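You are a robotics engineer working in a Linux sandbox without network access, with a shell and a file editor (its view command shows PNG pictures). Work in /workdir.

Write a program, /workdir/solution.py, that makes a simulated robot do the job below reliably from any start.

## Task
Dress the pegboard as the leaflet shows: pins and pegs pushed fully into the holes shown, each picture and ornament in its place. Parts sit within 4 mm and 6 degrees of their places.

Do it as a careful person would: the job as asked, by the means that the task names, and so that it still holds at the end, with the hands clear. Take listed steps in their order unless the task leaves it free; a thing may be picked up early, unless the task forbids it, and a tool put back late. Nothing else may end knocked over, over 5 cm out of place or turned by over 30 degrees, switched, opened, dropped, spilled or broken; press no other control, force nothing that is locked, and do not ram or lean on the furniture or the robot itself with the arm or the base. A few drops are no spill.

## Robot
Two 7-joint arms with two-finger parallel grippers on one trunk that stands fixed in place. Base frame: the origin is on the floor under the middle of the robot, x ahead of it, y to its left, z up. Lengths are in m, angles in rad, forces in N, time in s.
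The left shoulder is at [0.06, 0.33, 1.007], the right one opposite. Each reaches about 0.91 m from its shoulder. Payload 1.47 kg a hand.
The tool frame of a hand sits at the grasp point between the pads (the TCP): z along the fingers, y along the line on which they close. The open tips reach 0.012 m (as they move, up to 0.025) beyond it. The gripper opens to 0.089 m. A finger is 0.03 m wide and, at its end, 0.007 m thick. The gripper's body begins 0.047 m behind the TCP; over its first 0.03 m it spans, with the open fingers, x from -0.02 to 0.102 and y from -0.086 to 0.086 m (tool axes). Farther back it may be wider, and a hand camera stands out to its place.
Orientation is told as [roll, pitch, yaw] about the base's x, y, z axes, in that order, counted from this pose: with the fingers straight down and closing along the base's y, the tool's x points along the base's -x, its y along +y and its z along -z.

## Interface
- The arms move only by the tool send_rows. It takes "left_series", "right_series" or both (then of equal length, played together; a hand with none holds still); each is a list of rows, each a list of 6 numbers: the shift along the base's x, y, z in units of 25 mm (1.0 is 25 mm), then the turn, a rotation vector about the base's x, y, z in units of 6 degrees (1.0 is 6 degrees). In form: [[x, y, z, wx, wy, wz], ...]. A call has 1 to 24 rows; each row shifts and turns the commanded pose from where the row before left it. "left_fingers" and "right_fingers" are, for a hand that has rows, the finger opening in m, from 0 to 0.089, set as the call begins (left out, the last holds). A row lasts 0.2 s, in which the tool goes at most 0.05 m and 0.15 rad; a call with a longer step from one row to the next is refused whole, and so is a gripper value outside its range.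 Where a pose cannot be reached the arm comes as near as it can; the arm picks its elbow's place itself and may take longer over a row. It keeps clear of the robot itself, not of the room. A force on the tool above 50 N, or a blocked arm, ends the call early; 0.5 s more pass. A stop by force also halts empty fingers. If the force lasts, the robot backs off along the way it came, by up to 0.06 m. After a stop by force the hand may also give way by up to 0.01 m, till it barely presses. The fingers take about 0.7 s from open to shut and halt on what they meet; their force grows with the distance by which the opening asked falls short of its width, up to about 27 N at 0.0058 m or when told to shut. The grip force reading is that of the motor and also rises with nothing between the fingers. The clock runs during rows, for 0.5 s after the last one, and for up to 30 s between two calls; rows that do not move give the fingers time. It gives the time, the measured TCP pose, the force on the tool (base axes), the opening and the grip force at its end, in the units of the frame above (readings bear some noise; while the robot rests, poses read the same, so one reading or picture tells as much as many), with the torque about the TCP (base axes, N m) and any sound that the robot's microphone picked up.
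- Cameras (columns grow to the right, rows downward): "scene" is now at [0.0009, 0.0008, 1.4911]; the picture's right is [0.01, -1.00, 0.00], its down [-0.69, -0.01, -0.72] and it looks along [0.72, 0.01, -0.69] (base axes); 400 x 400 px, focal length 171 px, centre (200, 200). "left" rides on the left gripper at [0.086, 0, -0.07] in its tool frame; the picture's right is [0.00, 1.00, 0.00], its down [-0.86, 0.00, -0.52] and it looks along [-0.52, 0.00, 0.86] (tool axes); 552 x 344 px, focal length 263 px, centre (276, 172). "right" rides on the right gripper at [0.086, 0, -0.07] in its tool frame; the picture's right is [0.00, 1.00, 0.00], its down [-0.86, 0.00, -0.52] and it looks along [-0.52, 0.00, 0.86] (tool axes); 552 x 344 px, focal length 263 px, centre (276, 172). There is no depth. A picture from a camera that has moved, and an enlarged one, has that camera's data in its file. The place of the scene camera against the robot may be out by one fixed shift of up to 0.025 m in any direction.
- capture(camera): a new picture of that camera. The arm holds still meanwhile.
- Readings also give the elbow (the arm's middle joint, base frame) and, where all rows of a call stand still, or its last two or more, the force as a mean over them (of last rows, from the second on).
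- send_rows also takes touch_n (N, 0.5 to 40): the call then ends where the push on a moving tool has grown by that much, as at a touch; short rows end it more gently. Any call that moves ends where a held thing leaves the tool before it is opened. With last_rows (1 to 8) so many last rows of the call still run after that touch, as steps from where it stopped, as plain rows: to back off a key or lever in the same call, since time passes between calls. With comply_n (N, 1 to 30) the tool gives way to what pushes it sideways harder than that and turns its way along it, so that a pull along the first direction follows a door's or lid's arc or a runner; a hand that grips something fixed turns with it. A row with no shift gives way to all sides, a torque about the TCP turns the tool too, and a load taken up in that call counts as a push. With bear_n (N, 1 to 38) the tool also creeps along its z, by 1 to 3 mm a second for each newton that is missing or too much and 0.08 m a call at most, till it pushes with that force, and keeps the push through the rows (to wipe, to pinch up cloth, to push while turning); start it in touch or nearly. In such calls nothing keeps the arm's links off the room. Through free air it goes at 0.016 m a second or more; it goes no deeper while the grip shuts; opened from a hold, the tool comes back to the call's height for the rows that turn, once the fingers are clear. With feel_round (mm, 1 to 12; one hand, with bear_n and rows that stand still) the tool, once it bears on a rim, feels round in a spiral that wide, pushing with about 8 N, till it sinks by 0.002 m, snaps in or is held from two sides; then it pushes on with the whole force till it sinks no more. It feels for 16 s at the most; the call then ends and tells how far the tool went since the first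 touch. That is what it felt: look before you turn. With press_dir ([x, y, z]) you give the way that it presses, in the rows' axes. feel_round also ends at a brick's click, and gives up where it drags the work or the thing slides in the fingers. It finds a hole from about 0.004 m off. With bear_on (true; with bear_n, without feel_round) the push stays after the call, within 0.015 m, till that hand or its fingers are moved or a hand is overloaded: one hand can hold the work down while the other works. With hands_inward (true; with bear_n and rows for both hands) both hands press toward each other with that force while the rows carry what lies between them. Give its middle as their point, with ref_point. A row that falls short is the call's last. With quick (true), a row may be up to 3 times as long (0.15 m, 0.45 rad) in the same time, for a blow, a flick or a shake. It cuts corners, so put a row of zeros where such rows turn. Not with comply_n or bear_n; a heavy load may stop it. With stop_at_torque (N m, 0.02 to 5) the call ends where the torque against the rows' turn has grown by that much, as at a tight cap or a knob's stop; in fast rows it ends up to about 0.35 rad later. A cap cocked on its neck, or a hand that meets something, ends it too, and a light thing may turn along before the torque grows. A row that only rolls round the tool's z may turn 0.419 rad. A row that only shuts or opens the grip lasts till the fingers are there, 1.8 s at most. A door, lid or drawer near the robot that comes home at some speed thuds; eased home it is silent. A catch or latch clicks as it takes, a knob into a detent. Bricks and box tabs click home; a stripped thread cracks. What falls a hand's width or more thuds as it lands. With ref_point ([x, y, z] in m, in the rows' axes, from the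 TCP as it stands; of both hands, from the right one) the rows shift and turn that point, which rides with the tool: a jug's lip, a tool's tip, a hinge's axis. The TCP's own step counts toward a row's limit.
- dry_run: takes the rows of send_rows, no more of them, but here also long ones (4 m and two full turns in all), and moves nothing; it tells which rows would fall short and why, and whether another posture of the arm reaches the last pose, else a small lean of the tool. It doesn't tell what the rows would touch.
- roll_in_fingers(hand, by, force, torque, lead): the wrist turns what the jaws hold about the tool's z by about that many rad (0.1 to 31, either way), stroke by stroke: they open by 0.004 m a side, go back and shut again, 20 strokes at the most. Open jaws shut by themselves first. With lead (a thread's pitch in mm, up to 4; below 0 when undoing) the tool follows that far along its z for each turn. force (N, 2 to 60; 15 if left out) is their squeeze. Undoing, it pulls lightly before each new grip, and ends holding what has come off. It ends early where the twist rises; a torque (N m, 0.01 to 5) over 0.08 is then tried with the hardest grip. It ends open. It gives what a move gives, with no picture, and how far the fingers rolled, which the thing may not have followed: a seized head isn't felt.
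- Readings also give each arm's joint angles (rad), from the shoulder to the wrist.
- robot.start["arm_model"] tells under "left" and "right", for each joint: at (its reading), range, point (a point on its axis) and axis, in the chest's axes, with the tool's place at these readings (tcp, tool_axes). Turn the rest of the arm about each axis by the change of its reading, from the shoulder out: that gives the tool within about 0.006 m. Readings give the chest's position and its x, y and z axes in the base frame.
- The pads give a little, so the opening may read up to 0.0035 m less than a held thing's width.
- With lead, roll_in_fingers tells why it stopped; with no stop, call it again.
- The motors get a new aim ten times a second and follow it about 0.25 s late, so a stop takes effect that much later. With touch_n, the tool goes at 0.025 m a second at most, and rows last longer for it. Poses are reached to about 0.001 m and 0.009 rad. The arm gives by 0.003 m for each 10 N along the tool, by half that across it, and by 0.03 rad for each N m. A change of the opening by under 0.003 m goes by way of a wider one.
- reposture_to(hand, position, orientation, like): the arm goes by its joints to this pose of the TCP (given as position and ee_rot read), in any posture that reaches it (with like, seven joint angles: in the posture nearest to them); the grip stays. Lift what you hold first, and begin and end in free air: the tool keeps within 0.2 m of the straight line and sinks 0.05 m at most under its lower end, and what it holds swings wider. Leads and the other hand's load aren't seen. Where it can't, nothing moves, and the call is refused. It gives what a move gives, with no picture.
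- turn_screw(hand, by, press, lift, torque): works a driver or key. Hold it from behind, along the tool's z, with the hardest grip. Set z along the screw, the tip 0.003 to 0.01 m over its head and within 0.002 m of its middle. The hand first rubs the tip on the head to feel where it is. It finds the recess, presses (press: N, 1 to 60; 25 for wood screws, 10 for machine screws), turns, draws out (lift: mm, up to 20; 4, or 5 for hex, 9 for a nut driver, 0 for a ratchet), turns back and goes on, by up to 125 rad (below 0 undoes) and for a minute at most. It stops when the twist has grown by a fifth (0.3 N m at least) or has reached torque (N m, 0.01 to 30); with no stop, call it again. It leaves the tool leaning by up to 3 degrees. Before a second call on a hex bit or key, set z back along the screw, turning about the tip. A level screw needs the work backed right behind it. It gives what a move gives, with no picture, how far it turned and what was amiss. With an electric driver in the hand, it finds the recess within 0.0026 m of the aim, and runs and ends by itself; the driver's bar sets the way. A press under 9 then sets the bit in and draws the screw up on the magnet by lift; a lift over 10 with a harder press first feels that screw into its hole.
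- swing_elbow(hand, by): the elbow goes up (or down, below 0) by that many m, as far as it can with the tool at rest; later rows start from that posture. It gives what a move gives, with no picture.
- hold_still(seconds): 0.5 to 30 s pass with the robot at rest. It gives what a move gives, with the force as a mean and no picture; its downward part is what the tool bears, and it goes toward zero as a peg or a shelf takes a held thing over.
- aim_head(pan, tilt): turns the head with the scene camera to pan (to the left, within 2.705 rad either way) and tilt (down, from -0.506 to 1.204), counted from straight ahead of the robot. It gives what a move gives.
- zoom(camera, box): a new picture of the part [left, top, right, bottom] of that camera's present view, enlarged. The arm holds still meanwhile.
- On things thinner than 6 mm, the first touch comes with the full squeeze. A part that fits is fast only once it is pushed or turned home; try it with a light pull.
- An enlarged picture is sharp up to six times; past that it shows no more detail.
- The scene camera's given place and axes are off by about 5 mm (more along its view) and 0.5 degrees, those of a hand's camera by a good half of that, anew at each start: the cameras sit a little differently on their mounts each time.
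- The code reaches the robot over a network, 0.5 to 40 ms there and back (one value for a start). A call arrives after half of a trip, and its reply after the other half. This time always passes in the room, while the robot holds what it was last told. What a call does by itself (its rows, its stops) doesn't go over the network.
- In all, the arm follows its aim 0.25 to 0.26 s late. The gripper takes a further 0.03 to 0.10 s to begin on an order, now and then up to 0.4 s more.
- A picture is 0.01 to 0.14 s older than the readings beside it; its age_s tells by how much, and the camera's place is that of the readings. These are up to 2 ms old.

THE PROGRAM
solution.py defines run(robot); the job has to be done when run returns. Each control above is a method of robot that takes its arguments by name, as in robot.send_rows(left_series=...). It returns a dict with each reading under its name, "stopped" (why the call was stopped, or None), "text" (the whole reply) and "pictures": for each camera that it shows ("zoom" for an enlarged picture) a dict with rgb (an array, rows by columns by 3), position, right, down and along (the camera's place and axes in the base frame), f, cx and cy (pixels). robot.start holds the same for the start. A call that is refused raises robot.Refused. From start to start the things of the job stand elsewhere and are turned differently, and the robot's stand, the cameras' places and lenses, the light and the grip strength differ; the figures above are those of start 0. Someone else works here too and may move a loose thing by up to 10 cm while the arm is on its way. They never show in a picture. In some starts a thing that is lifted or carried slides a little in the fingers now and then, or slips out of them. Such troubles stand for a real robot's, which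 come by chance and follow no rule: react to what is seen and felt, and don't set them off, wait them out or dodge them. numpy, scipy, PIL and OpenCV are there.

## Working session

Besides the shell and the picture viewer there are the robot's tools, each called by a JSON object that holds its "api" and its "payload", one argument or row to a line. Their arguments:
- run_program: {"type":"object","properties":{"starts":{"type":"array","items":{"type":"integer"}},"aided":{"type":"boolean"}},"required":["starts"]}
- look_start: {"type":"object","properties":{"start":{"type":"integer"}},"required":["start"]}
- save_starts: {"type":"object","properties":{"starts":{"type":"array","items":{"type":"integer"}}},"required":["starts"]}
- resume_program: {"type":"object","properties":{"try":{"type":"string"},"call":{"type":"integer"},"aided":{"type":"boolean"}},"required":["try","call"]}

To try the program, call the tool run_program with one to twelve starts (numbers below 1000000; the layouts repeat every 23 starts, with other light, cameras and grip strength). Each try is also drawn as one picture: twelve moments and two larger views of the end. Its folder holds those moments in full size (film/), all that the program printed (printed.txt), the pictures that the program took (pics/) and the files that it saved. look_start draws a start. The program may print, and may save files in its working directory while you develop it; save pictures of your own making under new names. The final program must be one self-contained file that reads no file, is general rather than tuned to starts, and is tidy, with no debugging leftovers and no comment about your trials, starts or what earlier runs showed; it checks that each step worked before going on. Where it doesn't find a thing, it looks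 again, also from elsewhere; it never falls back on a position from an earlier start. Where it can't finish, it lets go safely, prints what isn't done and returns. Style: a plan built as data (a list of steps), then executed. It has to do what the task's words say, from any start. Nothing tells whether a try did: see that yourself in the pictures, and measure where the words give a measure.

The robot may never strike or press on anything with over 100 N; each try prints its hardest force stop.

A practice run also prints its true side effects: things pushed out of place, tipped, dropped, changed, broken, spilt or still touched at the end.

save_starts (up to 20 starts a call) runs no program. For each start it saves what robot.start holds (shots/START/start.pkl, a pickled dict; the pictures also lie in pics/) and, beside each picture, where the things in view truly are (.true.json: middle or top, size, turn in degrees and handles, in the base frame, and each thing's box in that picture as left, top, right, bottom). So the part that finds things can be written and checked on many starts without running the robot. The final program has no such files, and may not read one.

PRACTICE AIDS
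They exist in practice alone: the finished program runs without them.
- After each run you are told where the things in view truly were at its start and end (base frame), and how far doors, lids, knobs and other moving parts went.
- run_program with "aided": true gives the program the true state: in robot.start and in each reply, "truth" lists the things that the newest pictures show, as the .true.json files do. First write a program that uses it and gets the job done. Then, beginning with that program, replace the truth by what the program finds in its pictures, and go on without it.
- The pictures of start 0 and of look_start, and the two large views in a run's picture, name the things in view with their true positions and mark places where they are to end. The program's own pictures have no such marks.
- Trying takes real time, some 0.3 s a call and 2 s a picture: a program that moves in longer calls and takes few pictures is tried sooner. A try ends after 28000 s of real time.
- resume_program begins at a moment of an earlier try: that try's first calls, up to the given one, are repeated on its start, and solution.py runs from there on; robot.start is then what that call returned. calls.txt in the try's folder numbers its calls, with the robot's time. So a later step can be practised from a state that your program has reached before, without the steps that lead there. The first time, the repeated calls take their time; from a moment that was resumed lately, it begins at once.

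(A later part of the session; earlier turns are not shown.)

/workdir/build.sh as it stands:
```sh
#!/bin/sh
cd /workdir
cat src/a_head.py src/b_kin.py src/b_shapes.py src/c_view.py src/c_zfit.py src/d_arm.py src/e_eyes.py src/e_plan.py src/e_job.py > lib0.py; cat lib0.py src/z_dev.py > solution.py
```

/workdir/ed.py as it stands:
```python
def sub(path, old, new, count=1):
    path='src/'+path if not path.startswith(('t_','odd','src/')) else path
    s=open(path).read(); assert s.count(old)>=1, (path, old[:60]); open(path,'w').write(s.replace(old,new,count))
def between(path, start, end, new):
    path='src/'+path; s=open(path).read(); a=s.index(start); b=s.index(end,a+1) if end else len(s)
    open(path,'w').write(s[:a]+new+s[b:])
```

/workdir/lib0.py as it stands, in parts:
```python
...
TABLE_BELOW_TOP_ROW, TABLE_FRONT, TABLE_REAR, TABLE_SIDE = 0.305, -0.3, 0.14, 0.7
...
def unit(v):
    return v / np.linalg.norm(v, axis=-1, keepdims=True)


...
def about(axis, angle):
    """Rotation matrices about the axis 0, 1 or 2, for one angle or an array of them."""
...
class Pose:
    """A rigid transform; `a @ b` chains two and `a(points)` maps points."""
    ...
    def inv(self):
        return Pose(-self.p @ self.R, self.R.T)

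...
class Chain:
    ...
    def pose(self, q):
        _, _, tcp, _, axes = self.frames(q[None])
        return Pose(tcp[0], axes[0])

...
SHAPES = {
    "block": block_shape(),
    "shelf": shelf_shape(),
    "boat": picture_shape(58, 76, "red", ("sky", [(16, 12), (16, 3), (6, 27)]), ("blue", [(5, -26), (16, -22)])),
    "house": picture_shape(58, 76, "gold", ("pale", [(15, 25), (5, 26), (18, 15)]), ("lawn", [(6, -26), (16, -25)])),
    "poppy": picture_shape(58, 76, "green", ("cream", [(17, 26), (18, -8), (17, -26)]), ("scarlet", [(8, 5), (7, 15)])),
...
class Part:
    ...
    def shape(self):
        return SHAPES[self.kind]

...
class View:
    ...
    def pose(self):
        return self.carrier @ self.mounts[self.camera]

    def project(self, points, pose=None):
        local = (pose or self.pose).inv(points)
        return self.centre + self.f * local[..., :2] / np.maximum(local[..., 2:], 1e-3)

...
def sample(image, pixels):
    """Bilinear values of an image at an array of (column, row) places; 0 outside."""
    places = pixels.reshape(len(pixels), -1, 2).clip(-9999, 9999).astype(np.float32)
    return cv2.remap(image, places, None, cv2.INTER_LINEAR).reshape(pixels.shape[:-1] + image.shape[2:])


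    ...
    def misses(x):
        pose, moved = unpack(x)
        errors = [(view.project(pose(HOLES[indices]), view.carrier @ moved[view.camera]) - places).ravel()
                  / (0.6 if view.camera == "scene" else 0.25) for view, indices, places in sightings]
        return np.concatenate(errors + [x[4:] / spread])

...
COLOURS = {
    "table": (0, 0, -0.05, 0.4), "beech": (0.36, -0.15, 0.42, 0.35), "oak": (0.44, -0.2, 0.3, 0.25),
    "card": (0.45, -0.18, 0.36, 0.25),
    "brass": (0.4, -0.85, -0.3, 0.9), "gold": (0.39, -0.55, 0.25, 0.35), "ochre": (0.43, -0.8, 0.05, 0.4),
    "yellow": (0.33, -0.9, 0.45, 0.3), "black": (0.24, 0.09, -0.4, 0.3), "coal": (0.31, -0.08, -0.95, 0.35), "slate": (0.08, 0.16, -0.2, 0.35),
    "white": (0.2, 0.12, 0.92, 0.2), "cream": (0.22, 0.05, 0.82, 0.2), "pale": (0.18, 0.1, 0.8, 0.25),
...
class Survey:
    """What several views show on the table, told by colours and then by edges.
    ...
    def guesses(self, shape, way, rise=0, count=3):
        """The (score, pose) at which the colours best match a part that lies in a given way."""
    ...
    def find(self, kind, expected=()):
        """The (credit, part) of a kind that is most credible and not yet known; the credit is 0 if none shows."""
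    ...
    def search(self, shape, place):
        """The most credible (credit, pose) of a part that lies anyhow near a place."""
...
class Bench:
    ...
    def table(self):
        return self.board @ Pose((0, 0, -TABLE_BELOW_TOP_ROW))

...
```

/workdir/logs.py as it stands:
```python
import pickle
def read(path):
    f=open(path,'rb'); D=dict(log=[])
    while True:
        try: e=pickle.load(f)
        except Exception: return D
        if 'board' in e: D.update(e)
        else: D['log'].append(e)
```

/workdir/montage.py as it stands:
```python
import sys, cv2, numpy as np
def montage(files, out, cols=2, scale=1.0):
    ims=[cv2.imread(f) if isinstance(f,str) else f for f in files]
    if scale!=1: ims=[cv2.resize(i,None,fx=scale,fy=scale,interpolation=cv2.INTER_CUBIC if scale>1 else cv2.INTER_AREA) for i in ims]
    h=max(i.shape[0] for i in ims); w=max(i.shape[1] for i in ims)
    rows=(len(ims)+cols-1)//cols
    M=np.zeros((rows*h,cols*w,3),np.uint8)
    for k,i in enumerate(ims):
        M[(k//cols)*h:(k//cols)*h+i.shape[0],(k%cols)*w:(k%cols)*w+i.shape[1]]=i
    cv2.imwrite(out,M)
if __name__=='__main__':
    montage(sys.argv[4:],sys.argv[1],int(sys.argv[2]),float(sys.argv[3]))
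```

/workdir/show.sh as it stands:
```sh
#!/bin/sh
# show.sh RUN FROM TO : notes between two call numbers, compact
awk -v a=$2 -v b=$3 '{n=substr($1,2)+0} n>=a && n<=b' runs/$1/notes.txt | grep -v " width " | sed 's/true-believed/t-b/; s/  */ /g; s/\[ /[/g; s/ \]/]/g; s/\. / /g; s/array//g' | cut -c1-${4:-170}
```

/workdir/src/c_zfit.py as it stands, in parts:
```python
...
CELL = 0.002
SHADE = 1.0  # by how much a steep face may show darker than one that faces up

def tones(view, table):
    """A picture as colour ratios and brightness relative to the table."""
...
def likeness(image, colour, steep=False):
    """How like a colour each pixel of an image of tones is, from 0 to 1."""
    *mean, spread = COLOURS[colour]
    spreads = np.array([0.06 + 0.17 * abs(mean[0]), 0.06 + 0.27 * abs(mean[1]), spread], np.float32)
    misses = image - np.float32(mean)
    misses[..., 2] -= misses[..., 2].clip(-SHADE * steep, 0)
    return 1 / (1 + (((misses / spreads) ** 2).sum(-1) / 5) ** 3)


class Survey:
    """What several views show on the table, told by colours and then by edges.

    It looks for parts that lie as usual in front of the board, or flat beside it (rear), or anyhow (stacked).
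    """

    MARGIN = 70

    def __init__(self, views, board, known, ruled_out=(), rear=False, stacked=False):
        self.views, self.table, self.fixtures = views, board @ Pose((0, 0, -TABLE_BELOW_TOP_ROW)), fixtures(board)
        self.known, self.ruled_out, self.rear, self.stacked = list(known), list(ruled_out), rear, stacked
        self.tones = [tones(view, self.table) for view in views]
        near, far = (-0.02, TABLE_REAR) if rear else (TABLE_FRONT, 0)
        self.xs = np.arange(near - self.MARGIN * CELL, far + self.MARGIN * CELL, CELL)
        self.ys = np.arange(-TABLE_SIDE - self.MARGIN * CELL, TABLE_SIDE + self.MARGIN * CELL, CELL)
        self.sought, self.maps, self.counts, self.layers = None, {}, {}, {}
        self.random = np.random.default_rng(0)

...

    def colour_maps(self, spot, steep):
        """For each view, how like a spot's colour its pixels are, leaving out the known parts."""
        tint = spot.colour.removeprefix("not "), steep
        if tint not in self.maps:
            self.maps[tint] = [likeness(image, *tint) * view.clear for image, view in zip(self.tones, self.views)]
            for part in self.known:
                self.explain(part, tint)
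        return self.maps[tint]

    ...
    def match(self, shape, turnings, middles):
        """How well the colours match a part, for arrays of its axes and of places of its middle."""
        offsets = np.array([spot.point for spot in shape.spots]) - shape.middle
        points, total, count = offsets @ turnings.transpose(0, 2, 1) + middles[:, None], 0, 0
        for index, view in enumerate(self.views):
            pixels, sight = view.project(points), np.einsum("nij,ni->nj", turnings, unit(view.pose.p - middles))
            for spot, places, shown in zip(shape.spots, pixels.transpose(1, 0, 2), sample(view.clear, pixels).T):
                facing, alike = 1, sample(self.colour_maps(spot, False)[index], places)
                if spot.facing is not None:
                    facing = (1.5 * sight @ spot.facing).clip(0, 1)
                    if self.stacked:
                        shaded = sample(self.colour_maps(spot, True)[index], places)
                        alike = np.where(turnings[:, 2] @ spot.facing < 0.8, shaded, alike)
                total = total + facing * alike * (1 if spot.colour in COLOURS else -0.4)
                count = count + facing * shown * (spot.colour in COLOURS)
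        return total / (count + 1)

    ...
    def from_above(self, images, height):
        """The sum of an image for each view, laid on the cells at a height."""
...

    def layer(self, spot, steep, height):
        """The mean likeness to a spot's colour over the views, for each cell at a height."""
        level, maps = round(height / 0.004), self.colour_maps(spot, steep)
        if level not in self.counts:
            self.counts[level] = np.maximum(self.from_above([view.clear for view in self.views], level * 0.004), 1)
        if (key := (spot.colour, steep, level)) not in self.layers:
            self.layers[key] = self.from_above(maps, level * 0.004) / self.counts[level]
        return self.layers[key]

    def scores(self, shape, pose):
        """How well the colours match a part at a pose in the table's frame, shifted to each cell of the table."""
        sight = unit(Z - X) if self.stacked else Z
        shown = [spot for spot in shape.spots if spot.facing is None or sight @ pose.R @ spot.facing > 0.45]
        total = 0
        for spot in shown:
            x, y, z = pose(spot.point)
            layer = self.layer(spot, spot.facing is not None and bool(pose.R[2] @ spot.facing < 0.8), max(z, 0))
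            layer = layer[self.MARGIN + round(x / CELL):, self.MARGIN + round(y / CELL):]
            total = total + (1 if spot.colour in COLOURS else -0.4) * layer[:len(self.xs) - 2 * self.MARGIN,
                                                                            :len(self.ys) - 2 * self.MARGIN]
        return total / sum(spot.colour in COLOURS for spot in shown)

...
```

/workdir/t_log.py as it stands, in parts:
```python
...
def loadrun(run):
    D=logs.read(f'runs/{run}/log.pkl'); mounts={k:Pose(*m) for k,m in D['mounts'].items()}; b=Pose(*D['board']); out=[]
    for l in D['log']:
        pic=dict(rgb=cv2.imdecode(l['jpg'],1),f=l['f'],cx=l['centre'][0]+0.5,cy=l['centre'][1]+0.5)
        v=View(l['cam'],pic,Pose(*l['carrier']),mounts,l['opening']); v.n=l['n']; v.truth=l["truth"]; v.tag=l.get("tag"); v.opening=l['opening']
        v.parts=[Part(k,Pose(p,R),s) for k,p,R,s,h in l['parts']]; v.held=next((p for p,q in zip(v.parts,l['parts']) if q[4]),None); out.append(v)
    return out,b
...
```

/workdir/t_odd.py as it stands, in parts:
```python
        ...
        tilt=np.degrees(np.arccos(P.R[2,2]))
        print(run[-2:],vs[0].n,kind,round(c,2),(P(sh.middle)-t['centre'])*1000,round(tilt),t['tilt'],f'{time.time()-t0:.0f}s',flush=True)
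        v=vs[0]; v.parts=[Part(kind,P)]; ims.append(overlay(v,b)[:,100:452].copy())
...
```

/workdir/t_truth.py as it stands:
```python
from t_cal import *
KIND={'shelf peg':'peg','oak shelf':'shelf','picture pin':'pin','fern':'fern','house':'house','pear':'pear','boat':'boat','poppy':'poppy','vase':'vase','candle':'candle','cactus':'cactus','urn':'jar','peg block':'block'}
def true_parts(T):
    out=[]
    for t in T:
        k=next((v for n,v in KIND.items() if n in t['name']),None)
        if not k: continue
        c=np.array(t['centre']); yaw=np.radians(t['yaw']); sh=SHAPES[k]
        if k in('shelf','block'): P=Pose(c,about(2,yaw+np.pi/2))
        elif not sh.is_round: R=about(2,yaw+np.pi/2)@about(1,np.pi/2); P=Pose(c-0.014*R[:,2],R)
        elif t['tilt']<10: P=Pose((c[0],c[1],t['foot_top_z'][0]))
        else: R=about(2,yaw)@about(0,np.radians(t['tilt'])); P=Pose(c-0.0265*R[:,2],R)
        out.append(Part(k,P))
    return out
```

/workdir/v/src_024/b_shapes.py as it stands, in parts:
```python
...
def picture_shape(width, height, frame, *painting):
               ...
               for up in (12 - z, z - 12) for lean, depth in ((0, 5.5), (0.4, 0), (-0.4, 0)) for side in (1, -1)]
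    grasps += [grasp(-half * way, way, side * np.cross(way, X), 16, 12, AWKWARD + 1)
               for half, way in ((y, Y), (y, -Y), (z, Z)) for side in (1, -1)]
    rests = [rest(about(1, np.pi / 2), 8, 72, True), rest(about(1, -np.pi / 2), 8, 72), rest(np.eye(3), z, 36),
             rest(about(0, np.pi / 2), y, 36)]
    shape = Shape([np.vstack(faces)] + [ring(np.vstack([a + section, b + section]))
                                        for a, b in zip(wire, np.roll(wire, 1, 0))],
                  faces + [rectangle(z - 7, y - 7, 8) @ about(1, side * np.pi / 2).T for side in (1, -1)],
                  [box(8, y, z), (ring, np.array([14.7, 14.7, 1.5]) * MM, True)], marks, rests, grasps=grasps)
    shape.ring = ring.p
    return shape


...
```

```bash
cd /workdir && cat > t_h.py <<'EOF'
"""Offline hints on logged survey views: t_h.py run kind n_from n_to"""
from t_log import *
import time
np.set_printoptions(precision=2,suppress=True)
run,kind,a,b_=sys.argv[1],sys.argv[2],int(sys.argv[3]),int(sys.argv[4])
V,b=loadrun(run); vs=[v for v in V if a<=v.n<=b_]; known=next(v for v in V if v.n>b_).parts
T=[t for v in vs for t in v.truth if kind in t['name']]; print(T[0]['centre'] if T else None, len(vs))
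t0=time.time(); S=Survey(vs,b,known,stacked=True); sh=SHAPES[kind]
for way in sh.rests:
    print([(round(float(s),2),p(sh.middle)) for s,p in S.guesses(sh,way,0)])
for _ in range(2):
    c,p=S.find(kind); S.ruled_out.append((kind,p.middle)); print(round(c,2),p.middle,p.pose.R[:,0],f'{time.time()-t0:.0f}s')
import resource; print(resource.getrusage(0).ru_maxrss/1e3)
EOF
OMP_NUM_THREADS=1 python t_h.py 024_start0 poppy 402 440; python t_log.py 024_start0 4 0.7 403 404 405 420 417 430 435 440
```

```text
[0.766, -0.165, 0.798] 12
[(0.58, array([ 0.54, -0.58,  0.75])), (0.57, array([ 0.56, -0.6 ,  0.75])), (0.57, array([ 0.78, -0.61,  0.75]))]
[(0.61, array([ 0.54, -0.58,  0.75])), (0.61, array([ 0.78, -0.61,  0.75])), (0.61, array([ 0.56, -0.6 ,  0.75]))]
[(0.68, array([ 0.55, -0.58,  0.79])), (0.68, array([ 0.66, -0.57,  0.79])), (0.67, array([ 0.64, -0.57,  0.79]))]
[(0.67, array([ 0.61, -0.57,  0.77])), (0.67, array([ 0.53, -0.57,  0.77])), (0.67, array([ 0.54, -0.55,  0.77]))]
0.08 [ 0.48 -0.56  0.82] [ 0.17 -0.71  0.68] 34s
0.06 [ 0.61 -0.55  0.82] [-0.08 -0.86  0.51] 69s
880.728
```

View /workdir/v/a.png

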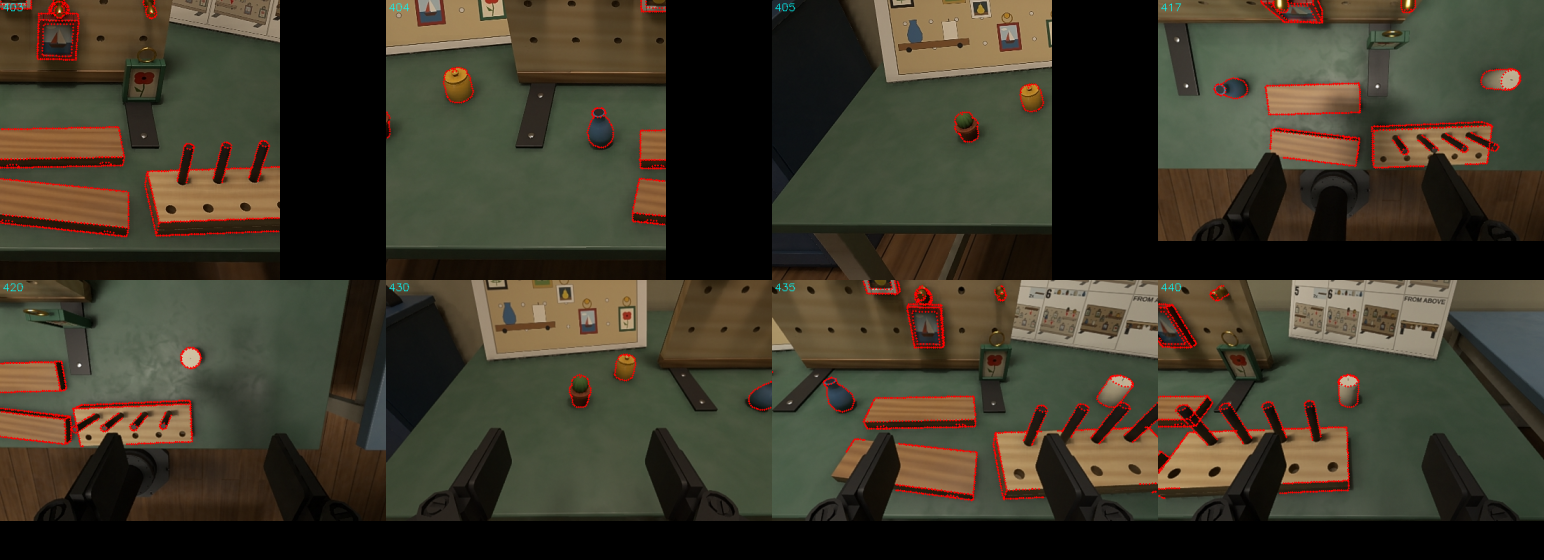

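```bash
cd /workdir && grep -n '"table"' src/*.py | cut -c1-120; cat > /tmp/e2.py <<'EOF'
from ed import *
sub('c_zfit.py','''        sight = unit(Z - X) if self.stacked else Z
        shown = [spot for spot in shape.spots if spot.facing is None or sight @ pose.R @ spot.facing > 0.45]
        total = 0
        for spot in shown:
            x, y, z = pose(spot.point)
            layer = self.layer(spot, spot.facing is not None and bool(pose.R[2] @ spot.facing < 0.8), max(z, 0))
''','''        shown = [spot for spot in shape.spots if spot.facing is None or pose.R[2] @ spot.facing > 0.5]
        total = 0
        for spot in shown:
            x, y, z = pose(spot.point)
            layer = self.layer(spot, max(z, 0))
''')
sub('c_zfit.py','''    def layer(self, spot, steep, height):''','''    def layer(self, spot, height):''')
sub('c_zfit.py','''self.colour_maps(spot, steep)
        if level''','''self.colour_maps(spot)
        if level''')
sub('c_zfit.py','''        if (key := (spot.colour, steep, level)) not in self.layers:
            self.layers[key] = self.from_above(maps, level * 0.004) / self.counts[level]
        return self.layers[key]
''','''        if (spot.colour, level) not in self.layers:
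            self.layers[spot.colour, level] = self.from_above(maps, level * 0.004) / self.counts[level]
        return self.layers[spot.colour, level]
''')
sub('c_zfit.py','def colour_maps(self, spot, steep):','def colour_maps(self, spot, steep=False):')
sub('c_zfit.py','self.colour_maps(spot, False)','self.colour_maps(spot)')
sub('c_zfit.py','self.colour_maps(spot, True)','self.colour_maps(spot, steep=True)')
sub('c_zfit.py','''class Survey:''','''def not_bare(view, image, table):
    """A mask that leaves out the fingers and the bare table: its colour with no edge near."""
    scale = view.f * min(view.pose.R[2, 2], -0.3) / (table.p[2] - view.pose.p[2])
    window = np.ones((int(0.011 * abs(scale)) | 1,) * 2)
    even = cv2.morphologyEx(image[..., 2], cv2.MORPH_GRADIENT, window) < 0.25
    return view.clear * (1 - even * np.maximum(likeness(image, "table", True), likeness(image, "green", True)))


class Survey:''')
sub('c_zfit.py','''        self.tones = [tones(view, self.table) for view in views]
''','''        self.tones = [tones(view, self.table) for view in views]
        self.masks = [not_bare(view, image, self.table) for view, image in zip(views, self.tones)]
''')
sub('c_zfit.py','''[likeness(image, *tint) * view.clear for image, view in zip(self.tones, self.views)]''','''[likeness(image, *tint) * mask for image, mask in zip(self.tones, self.masks)]''')
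EOF
python /tmp/e2.py && ./build.sh && OMP_NUM_THREADS=1 python t_h.py 024_start0 poppy 402 440
cat > /tmp/m.py <<'EOF'
from t_log import *
V,b=loadrun('024_start0'); vs=[v for v in V if v.n in (403,404,417,420,435,440,444,445)]
S=Survey(vs,b,[]); montage([np.uint8(v.rgb[:,:,::-1]*m[...,None]) for v,m in zip(vs,S.masks)],'v/a.png',4,0.6)
EOF
PYTHONPATH=. python /tmp/m.py
```

```text
src/c_zfit.py:126:    "table": (0, 0, -0.05, 0.4), "beech": (0.36, -0.15, 0.42, 0.35), "oak": (0.44, -0.2, 0.3, 0.25),
[0.766, -0.165, 0.798] 12
[]
[(0.34, array([0.6 , 0.01, 0.75])), (0.33, array([0.64, 0.01, 0.75])), (0.33, array([ 0.56, -0.13,  0.75]))]
[(0.56, array([ 0.77, -0.16,  0.79])), (0.46, array([ 0.79, -0.17,  0.79])), (0.46, array([ 0.54, -0.62,  0.79]))]
[(0.37, array([ 0.52, -0.64,  0.77])), (0.37, array([ 0.53, -0.66,  0.77])), (0.35, array([0.51, 0.72, 0.77]))]
0.45 [ 0.77 -0.16  0.8 ] [-1.   -0.01 -0.01] 40s
0.45 [ 0.77 -0.16  0.8 ] [-1.   -0.   -0.01] 76s
837.412Traceback (most recent call last):
  File "/tmp/m.py", line 1, in <module>
    from t_log import *
  File "/workdir/t_log.py", line 1, in <module>
    from t_truth import *
  File "/workdir/t_truth.py", line 1, in <module>
    from t_cal import *
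  File "/workdir/t_cal.py", line 1, in <module>
    from lib0 import *
  File "/workdir/lib0.py", line 13, in <module>
    import cv2
ModuleNotFoundError: No module named 'cv2'
```

View /workdir/v/a.png

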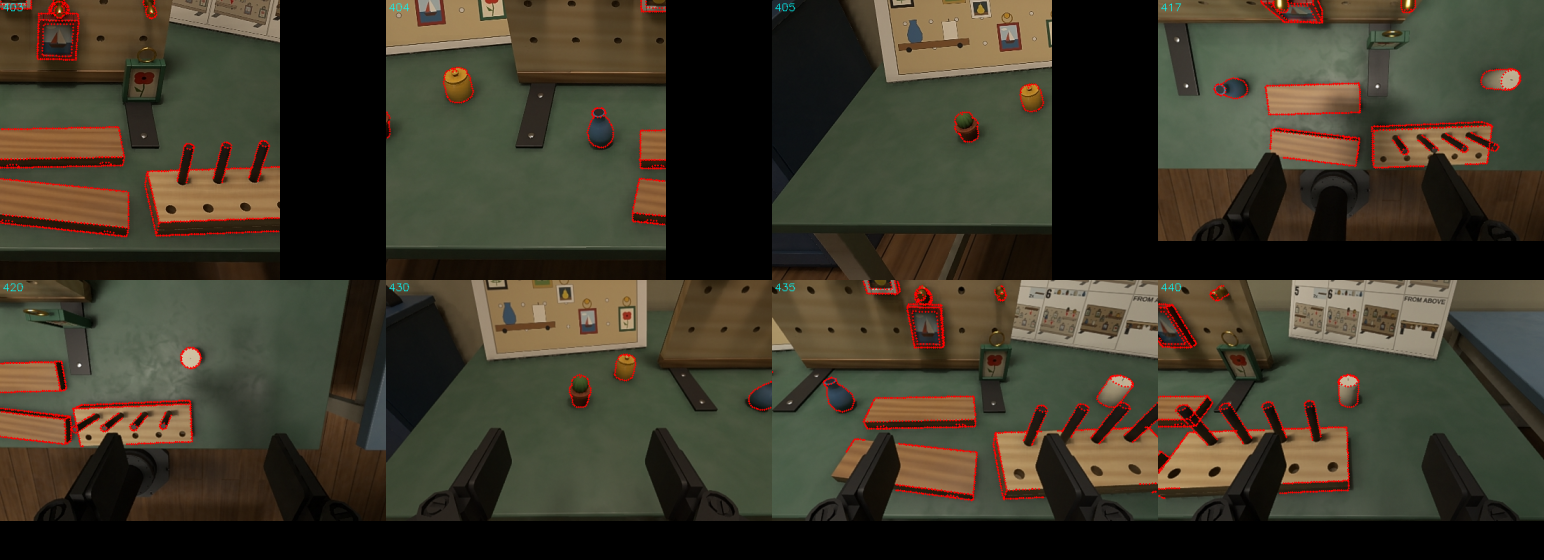

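```bash
cd /workdir && cat > t_shade.py <<'EOF'
from t_log import *
import collections
np.set_printoptions(precision=2,suppress=True)
for run in sys.argv[1:]:
    V,b=loadrun(run); table=b@Pose((0,0,-TABLE_BELOW_TOP_ROW)); acc=collections.defaultdict(list)
    for v in V:
        hung=[p for p in v.parts if p.step and p.kind in('boat','poppy','pear','house','fern')]
        if not hung or v.held: continue
        grid=np.mgrid[TABLE_FRONT:0:0.005,-0.7:0.7:0.005,:1].reshape(3,-1).T
        if (sample(v.clear,v.project(table(grid)))>0.99).sum()<1500: continue
        T=None
        for p in hung:
            if unit(v.pose.p-p.middle)[0]>-0.6 or v.pose.inv(p.middle)[2]<0.1: continue
            for s in p.shape.spots:
                if s.facing is None or s.facing[0]>-0.5: continue
                px=v.project(p.pose(s.point))[None]
                if sample(v.clear,px)[0]>0.99:
                    T=tones(v,table) if T is None else T
                    acc[s.colour].append(sample(T,px)[0]-COLOURS[s.colour][:3])
    print(run,*[f'{k}{np.median(x,0)}{len(x)}' for k,x in acc.items()])
    del V
EOF
OMP_NUM_THREADS=1 python t_shade.py 024_start0 024_start2 024_start9 024_start11 024_start25 023_start3 | sed 's/  */ /g; s/\[ /[/g; s/ \]/]/g'
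```

```text
024_start0 red[0.14 -0.18 -0.81]266 sky[0.03 -0.06 -0.92]122 blue[0.02 -0.04 -0.52]100 white[0.05 -0.04 -0.61]130 yellow[0.06 -0.13 -0.85]42 gold[0.04 -0.15 -0.74]30 pale[0.08 -0.1 -1.13]15 lawn[0.05 -0. -0.64]10 black[0.03 -0.13 -0.73]13 slate[0.04 -0.09 -1.19]12 cream[0.04 -0.02 -0.77]10
024_start2 red[0.13 -0.15 -0.8]109 sky[-0.03 -0.02 -0.84]55 blue[-0.04 0.02 -0.5]36 white[0.02 -0.02 -0.55]82 yellow[0.02 -0.13 -0.73]36 green[-0.1 -0.12 -1.06]93 cream[0.01 -0.06 -1.02]46 gold[0.06 -0.17 -0.81]24 pale[0.04 -0.03 -1.]12 lawn[-0. -0.07 -0.6]8 slate[-0.03 -0.06 -1.22]8 scarlet[-0.12 -0.06 -0.9]30
024_start9 red[0.17 -0.15 -0.84]86 blue[-0. -0.04 -0.59]22 sky[0.02 -0.05 -0.9]40 white[0.05 -0.03 -0.6]82 yellow[0.04 -0.02 -0.87]25 green[-0.08 -0.11 -0.92]73 cream[0.05 -0.03 -0.85]88 scarlet[0.01 -0.04 -0.95]24 gold[0.06 -0.21 -1.03]24 lawn[0.03 -0.08 -0.87]13 black[0.04 -0.14 -0.87]60 slate[-0.08 -0.09 -1.21]20 pale[0.01 -0.07 -1.2]6
024_start11 green[-0.05 -0.06 -0.65]39 cream[0.04 -0.02 -0.78]28 scarlet[0.2 -0.22 -0.76]13 red[0.09 -0.11 -0.79]34 white[0.03 0.01 -0.54]26 sky[0.02 -0.01 -0.92]18 blue[-0.08 0.06 -0.57]12 gold[0.02 -0.08 -0.78]18 pale[0.03 -0.03 -0.98]10 lawn[0.01 -0.04 -0.78]6 slate[-0.02 -0.05 -1.08]8 yellow[0.05 -0.13 -0.79]8 black[0.02 -0.06 -0.8]12
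024_start25 red[0.14 -0.13 -0.76]38 sky[0. -0.06 -0.86]18 blue[0.12 -0.01 -0.52]12 white[0.06 -0.04 -0.58]21 yellow[0.08 -0.11 -0.8]8 gold[0.08 -0.2 -0.93]12 pale[0.08 -0.08 -1.11]6 lawn[0.04 -0.08 -0.76]4 black[0.04 -0.08 -0.79]12 cream[0.06 -0.05 -0.93]16 slate[0.03 -0.08 -1.26]4 green[0.03 -0.14 -1.09]11 scarlet[-0.13 -0.2 -0.93]4
023_start3 green[-0.04 -0.1 -0.81]41 cream[0.05 -0.07 -0.93]32 scarlet[0.1 -0.15 -0.97]16 red[0.14 -0.15 -0.76]36 sky[0.02 -0.04 -0.87]18 blue[-0.12 0.06 -0.5]12 gold[0.06 -0.2 -0.87]16 pale[0.05 -0.08 -1.15]9 white[0.05 -0.02 -0.68]22 slate[0.12 -0.1 -1.79]8 yellow[0.05 0.51 -1.89]8 lawn[0.03 -0.09 -0.84]4 black[0.1 -0.1 -0.84]12
```

```bash
cd /workdir && cat > /tmp/e3.py <<'EOF'
from ed import *
sub('c_zfit.py','SHADE = 1.0  # by how much a steep face may show darker than one that faces up','SHADE = np.float32([0.04, -0.08, -0.85])  # how the tones of a steep face differ from those of one that faces up')
sub('c_zfit.py','''    misses[..., 2] -= misses[..., 2].clip(-SHADE * steep, 0)
''','''    if steep:
        misses -= SHADE * (misses[..., 2:] / SHADE[2]).clip(0.3, 1.2)
''')
sub('c_zfit.py','np.maximum(likeness(image, "table", True), likeness(image, "green", True)))','np.max([likeness(image, colour, steep) for colour in ("table", "green")\n                                           for steep in (False, True)], axis=0))')
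sub('c_zfit.py','turnings[:, 2] @ spot.facing < 0.8','turnings[:, 2] @ spot.facing < 0.7')
sub('b_shapes.py','''marks, rests, grasps=grasps)''','''marks, rests, grasps=grasps,
                  look_alikes=(np.eye(3), about(2, np.pi)))''')
EOF
python /tmp/e3.py && ./build.sh && OMP_NUM_THREADS=1 python t_h.py 024_start0 poppy 402 440
cp /tmp/m.py t_m.py; python t_m.py
```

```text
[0.766, -0.165, 0.798] 12
[]
[(0.34, array([0.6 , 0.01, 0.75])), (0.33, array([0.64, 0.01, 0.75])), (0.33, array([ 0.56, -0.13,  0.75]))]
[(0.56, array([ 0.77, -0.16,  0.79])), (0.46, array([ 0.79, -0.17,  0.79])), (0.46, array([ 0.54, -0.62,  0.79]))]
[(0.37, array([ 0.52, -0.64,  0.77])), (0.37, array([ 0.53, -0.66,  0.77])), (0.35, array([0.51, 0.72, 0.77]))]
0.51 [ 0.77 -0.16  0.8 ] [1.   0.   0.01] 59s
0.51 [ 0.77 -0.16  0.8 ] [1.   0.01 0.01] 113s
837.848
```

View /workdir/v/a.png

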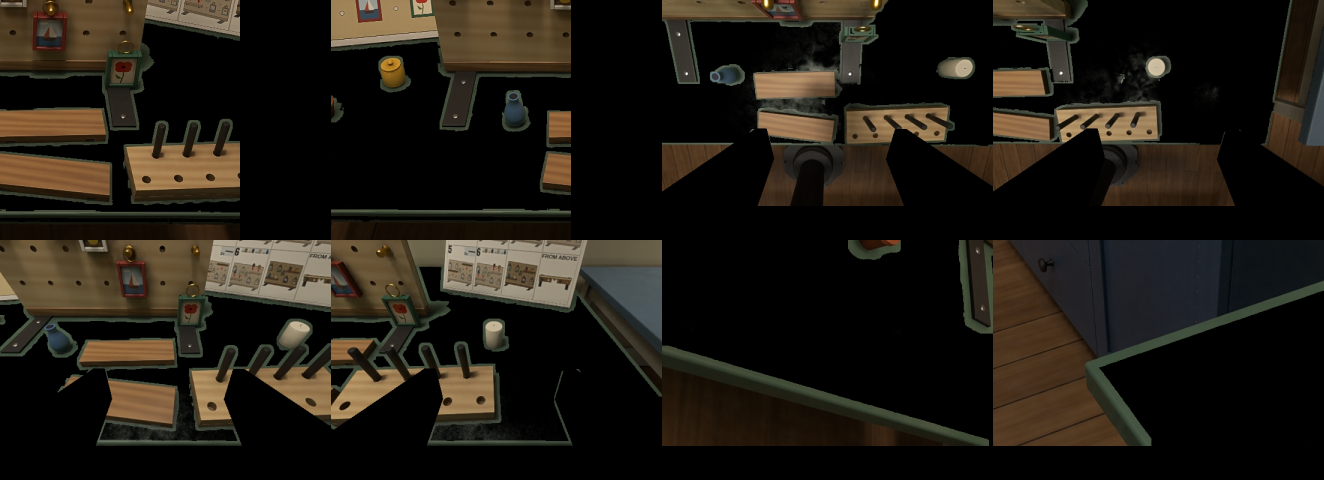

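```bash
cd /workdir && cat > /tmp/p.py <<'EOF'
import glob,re,collections,numpy as np
D=collections.defaultdict(list)
for f in sorted(glob.glob('runs/02[134]*/notes.txt')):
    kind=None
    for l in open(f):
        w=l.split()
        if len(w)>3 and w[2]=='fit': kind=w[3]
        if len(w)>3 and w[2] in('pushed','threaded','lowered'):
            v=np.array(re.search(r'off \[([^\]]*)\]',l)[1].split(),float); D[kind if kind in('pin','peg','shelf') else 'pic' if kind in('pear','house','fern','boat','poppy') else 'orn',w[2]].append(v)
for k,v in D.items():
    v=np.array(v); print(k,len(v),'x',np.percentile(v[:,0],[0,5,50,95,100]).round(1),'y',np.percentile(v[:,1],[0,5,50,95,100]).round(1),'z',np.percentile(v[:,2],[0,5,50,95,100]).round(1))
EOF
python /tmp/p.py; ./show.sh 024_start25 540 600 200 | grep -v held;  ./show.sh 024_start0 845 880 200 | grep -v held; sed -n 555,565p runs/024_start25/calls.txt | cut -c1-250
```

```text
('pin', 'pushed') 80 x [-1.4 -0.8 -0.1  0.5  1.4] y [-1.1 -0.6  0.2  1.   1.6] z [-1.4 -1.2 -0.3  0.3  0.7]
('pic', 'threaded') 70 x [-0.5  0.2  1.1  1.5  1.6] y [-1.7 -1.5  0.1  1.2  1.8] z [6.1 6.5 7.9 9.1 9.8]
('pic', 'lowered') 70 x [-0.8 -0.6  0.4  1.3  1.5] y [-1.7 -1.2 -0.1  1.   2.4] z [-1.2 -0.9 -0.4  5.5  7.2]
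('peg', 'pushed') 52 x [-5.3 -1.3  0.   1.8  2.5] y [-1.9 -0.6 -0.   1.1  1.4] z [-1.4 -0.9 -0.2  0.5  0.6]
('shelf', 'lowered') 32 x [-3.  -2.7 -1.7 -0.8 -0.7] y [-1.  -0.8  0.   0.6  0.8] z [-0.5 -0.2  0.3  7.7  9.5]
('shelf', 'pushed') 27 x [-1.5 -1.4 -0.7 -0.1  0. ] y [-1.4 -1.2 -0.2  0.6  1. ] z [-0.6 -0.2  0.2  0.7  1. ]
('orn', 'lowered') 51 x [-1.8 -1.2 -0.1  0.8  1. ] y [-1.8 -1.  -0.1  0.7  1. ] z [-1.8 -1.6  0.4  1.1  1.4]
[543 1091s] entered off [-14.2 -0 -0.4] F [0.2 -1 -0.7] w 13.6
[544 1093s] pushed off [-0.1 -0 -0.] F [-1.8 -0.8 -0.5] w 13.6
[550 1097s] placed pin [-0.3 0.1 -0.9] share 0.86 t-b [-0.4 -0.2 -0.2] yaw 86.0 tilt 92
[550 1097s] PLAN pear 0.0 -0.07 | left cost 0.0+1.0 open 60 z[0 -0 -1.] x[1 -0 0.]
[555 1108s] pick pear [0.3 -0.2 0.] share 0.76 t-b [0.5 0.1 -0.1] yaw -92.0 tilt 90
[564 1121s] SETBACK the fingers did not close on the pear
[595 1186s] SEEK pear 0.5 z [1 -0.1 0.] t-b [-0 -0.5 0.4] yaw -97.0 tilt 90
[595 1186s] SURVEY missing {}
[595 1186s] PLAN house 0.065 0.0 | left cost 0.0+1.5 open 63 z[0 0 -1.] x[1 0.1 0.]
[600 1199s] pick house [0.4 0.2 0.] share 0.65 t-b [-0.3 -0.3 -0.1] yaw -87.0 tilt 90
[846 1380s] grip [-0.4 0 0.4] [-0 0.2 -0.] 0.73 t-b [-0.6 -0.3 0.1] yaw 95.0 tilt 3
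[850 1386s] lowered off [0.6 -0.1 -0.4] F [0.5 0 1.] w 38.2
[856 1390s] placed cactus [0.4 -0 -0.2] share 0.7 t-b [-0.2 -0 0.1] yaw 96.0 tilt 3
[856 1390s] PLAN jar -0.175 -0.07 | left cost 0.3+0.6 open 58 z[0.9 0.4 -0.3] x[0.3 0.1 0.9]
[863 1400s] pick jar [0.1 0.2 0.] share 0.84 t-b [-0.2 0.2 -0.1] yaw 58.0 tilt 0
[871 1412s] SETBACK no clear way for the left arm
[878 1424s] grip [0.5 0 -0.1] [0 -0 0.] 0.74 t-b [0.2 0.3 -0.9] yaw 35.0 tilt 0
555 1107.6 s capture
556 1109.4 s send_rows
557 1110.5 s send_rows
558 1111.6 s send_rows
559 1113.7 s send_rows
560 1114.9 s send_rows
561 1116.0 s send_rows
562 1117.1 s send_rows
563 1119.0 s send_rows
564 1120.9 s send_rows
565 1122.6 s send_rows
```

```bash
cd /workdir && cat > /tmp/q.py <<'EOF'
import logs,numpy as np
D=logs.read('runs/024_start25/log.pkl')
last=None
for l in D['log']:
    for t in l['truth']:
        if 'pear' in t['name'] and l['n']<760:
            c=(tuple(t['centre']),t['yaw'])
            if c!=last: print(l['n'],c)
            last=c
EOF
cp /tmp/q.py t_q.py; python t_q.py; ./show.sh 024_start0 871 1030 200 | grep -v "held\|placed"
```

```text
5 ((0.576, 0.02, 0.748), -92.0)
568 ((0.639, -0.015, 0.748), -97.0)
752 ((0.741, -0.07, 0.95), -90.0)
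759 ((0.797, -0.071, 0.943), -90.0)
[871 1412s] SETBACK no clear way for the left arm
[878 1424s] grip [0.5 0 -0.1] [0 -0 0.] 0.74 t-b [0.2 0.3 -0.9] yaw 35.0 tilt 0
[933 1551s] SEEK poppy 0.05 z [-0.9 -0 0.5] t-b [260.6 416.1 21.9] yaw -90.0 tilt 0
[941 1594s] SEEK poppy 0.05 z [-0.8 0.1 0.5] t-b [262.8 412.8 18.7] yaw -90.0 tilt 0
[949 1638s] SEEK poppy 0.05 z [-0.9 -0.1 0.5] t-b [260.3 413 22.] yaw -90.0 tilt 0
[949 1638s] SURVEY missing {'poppy': 1}
[949 1638s] PLAN jar -0.175 -0.07 | right cost 0.0+0.5 open 58 z[0.6 0.6 -0.6] x[0.4 0.4 0.8]
[955 1656s] pick jar [0.3 0.4 0.] share 0.74 t-b [0.1 -0.3 -0.1] yaw 35.0 tilt 0
[967 1674s] fit jar -0.175 -0.07 | right cost 0.0+0.6 open 57 z[0.8 0 -0.5] x[0.5 0 0.8]
[971 1679s] grip [0.3 0 -0.4] [0 0.4 0.] 0.7 t-b [-0 0.2 -1.] yaw -10.0 tilt 3
[975 1685s] lowered off [-0.5 -0.6 0.8] F [1.4 0.4 1.5] w 39.0
[981 1689s] REVIEW
[1028 1720s] AGAIN shelf
```

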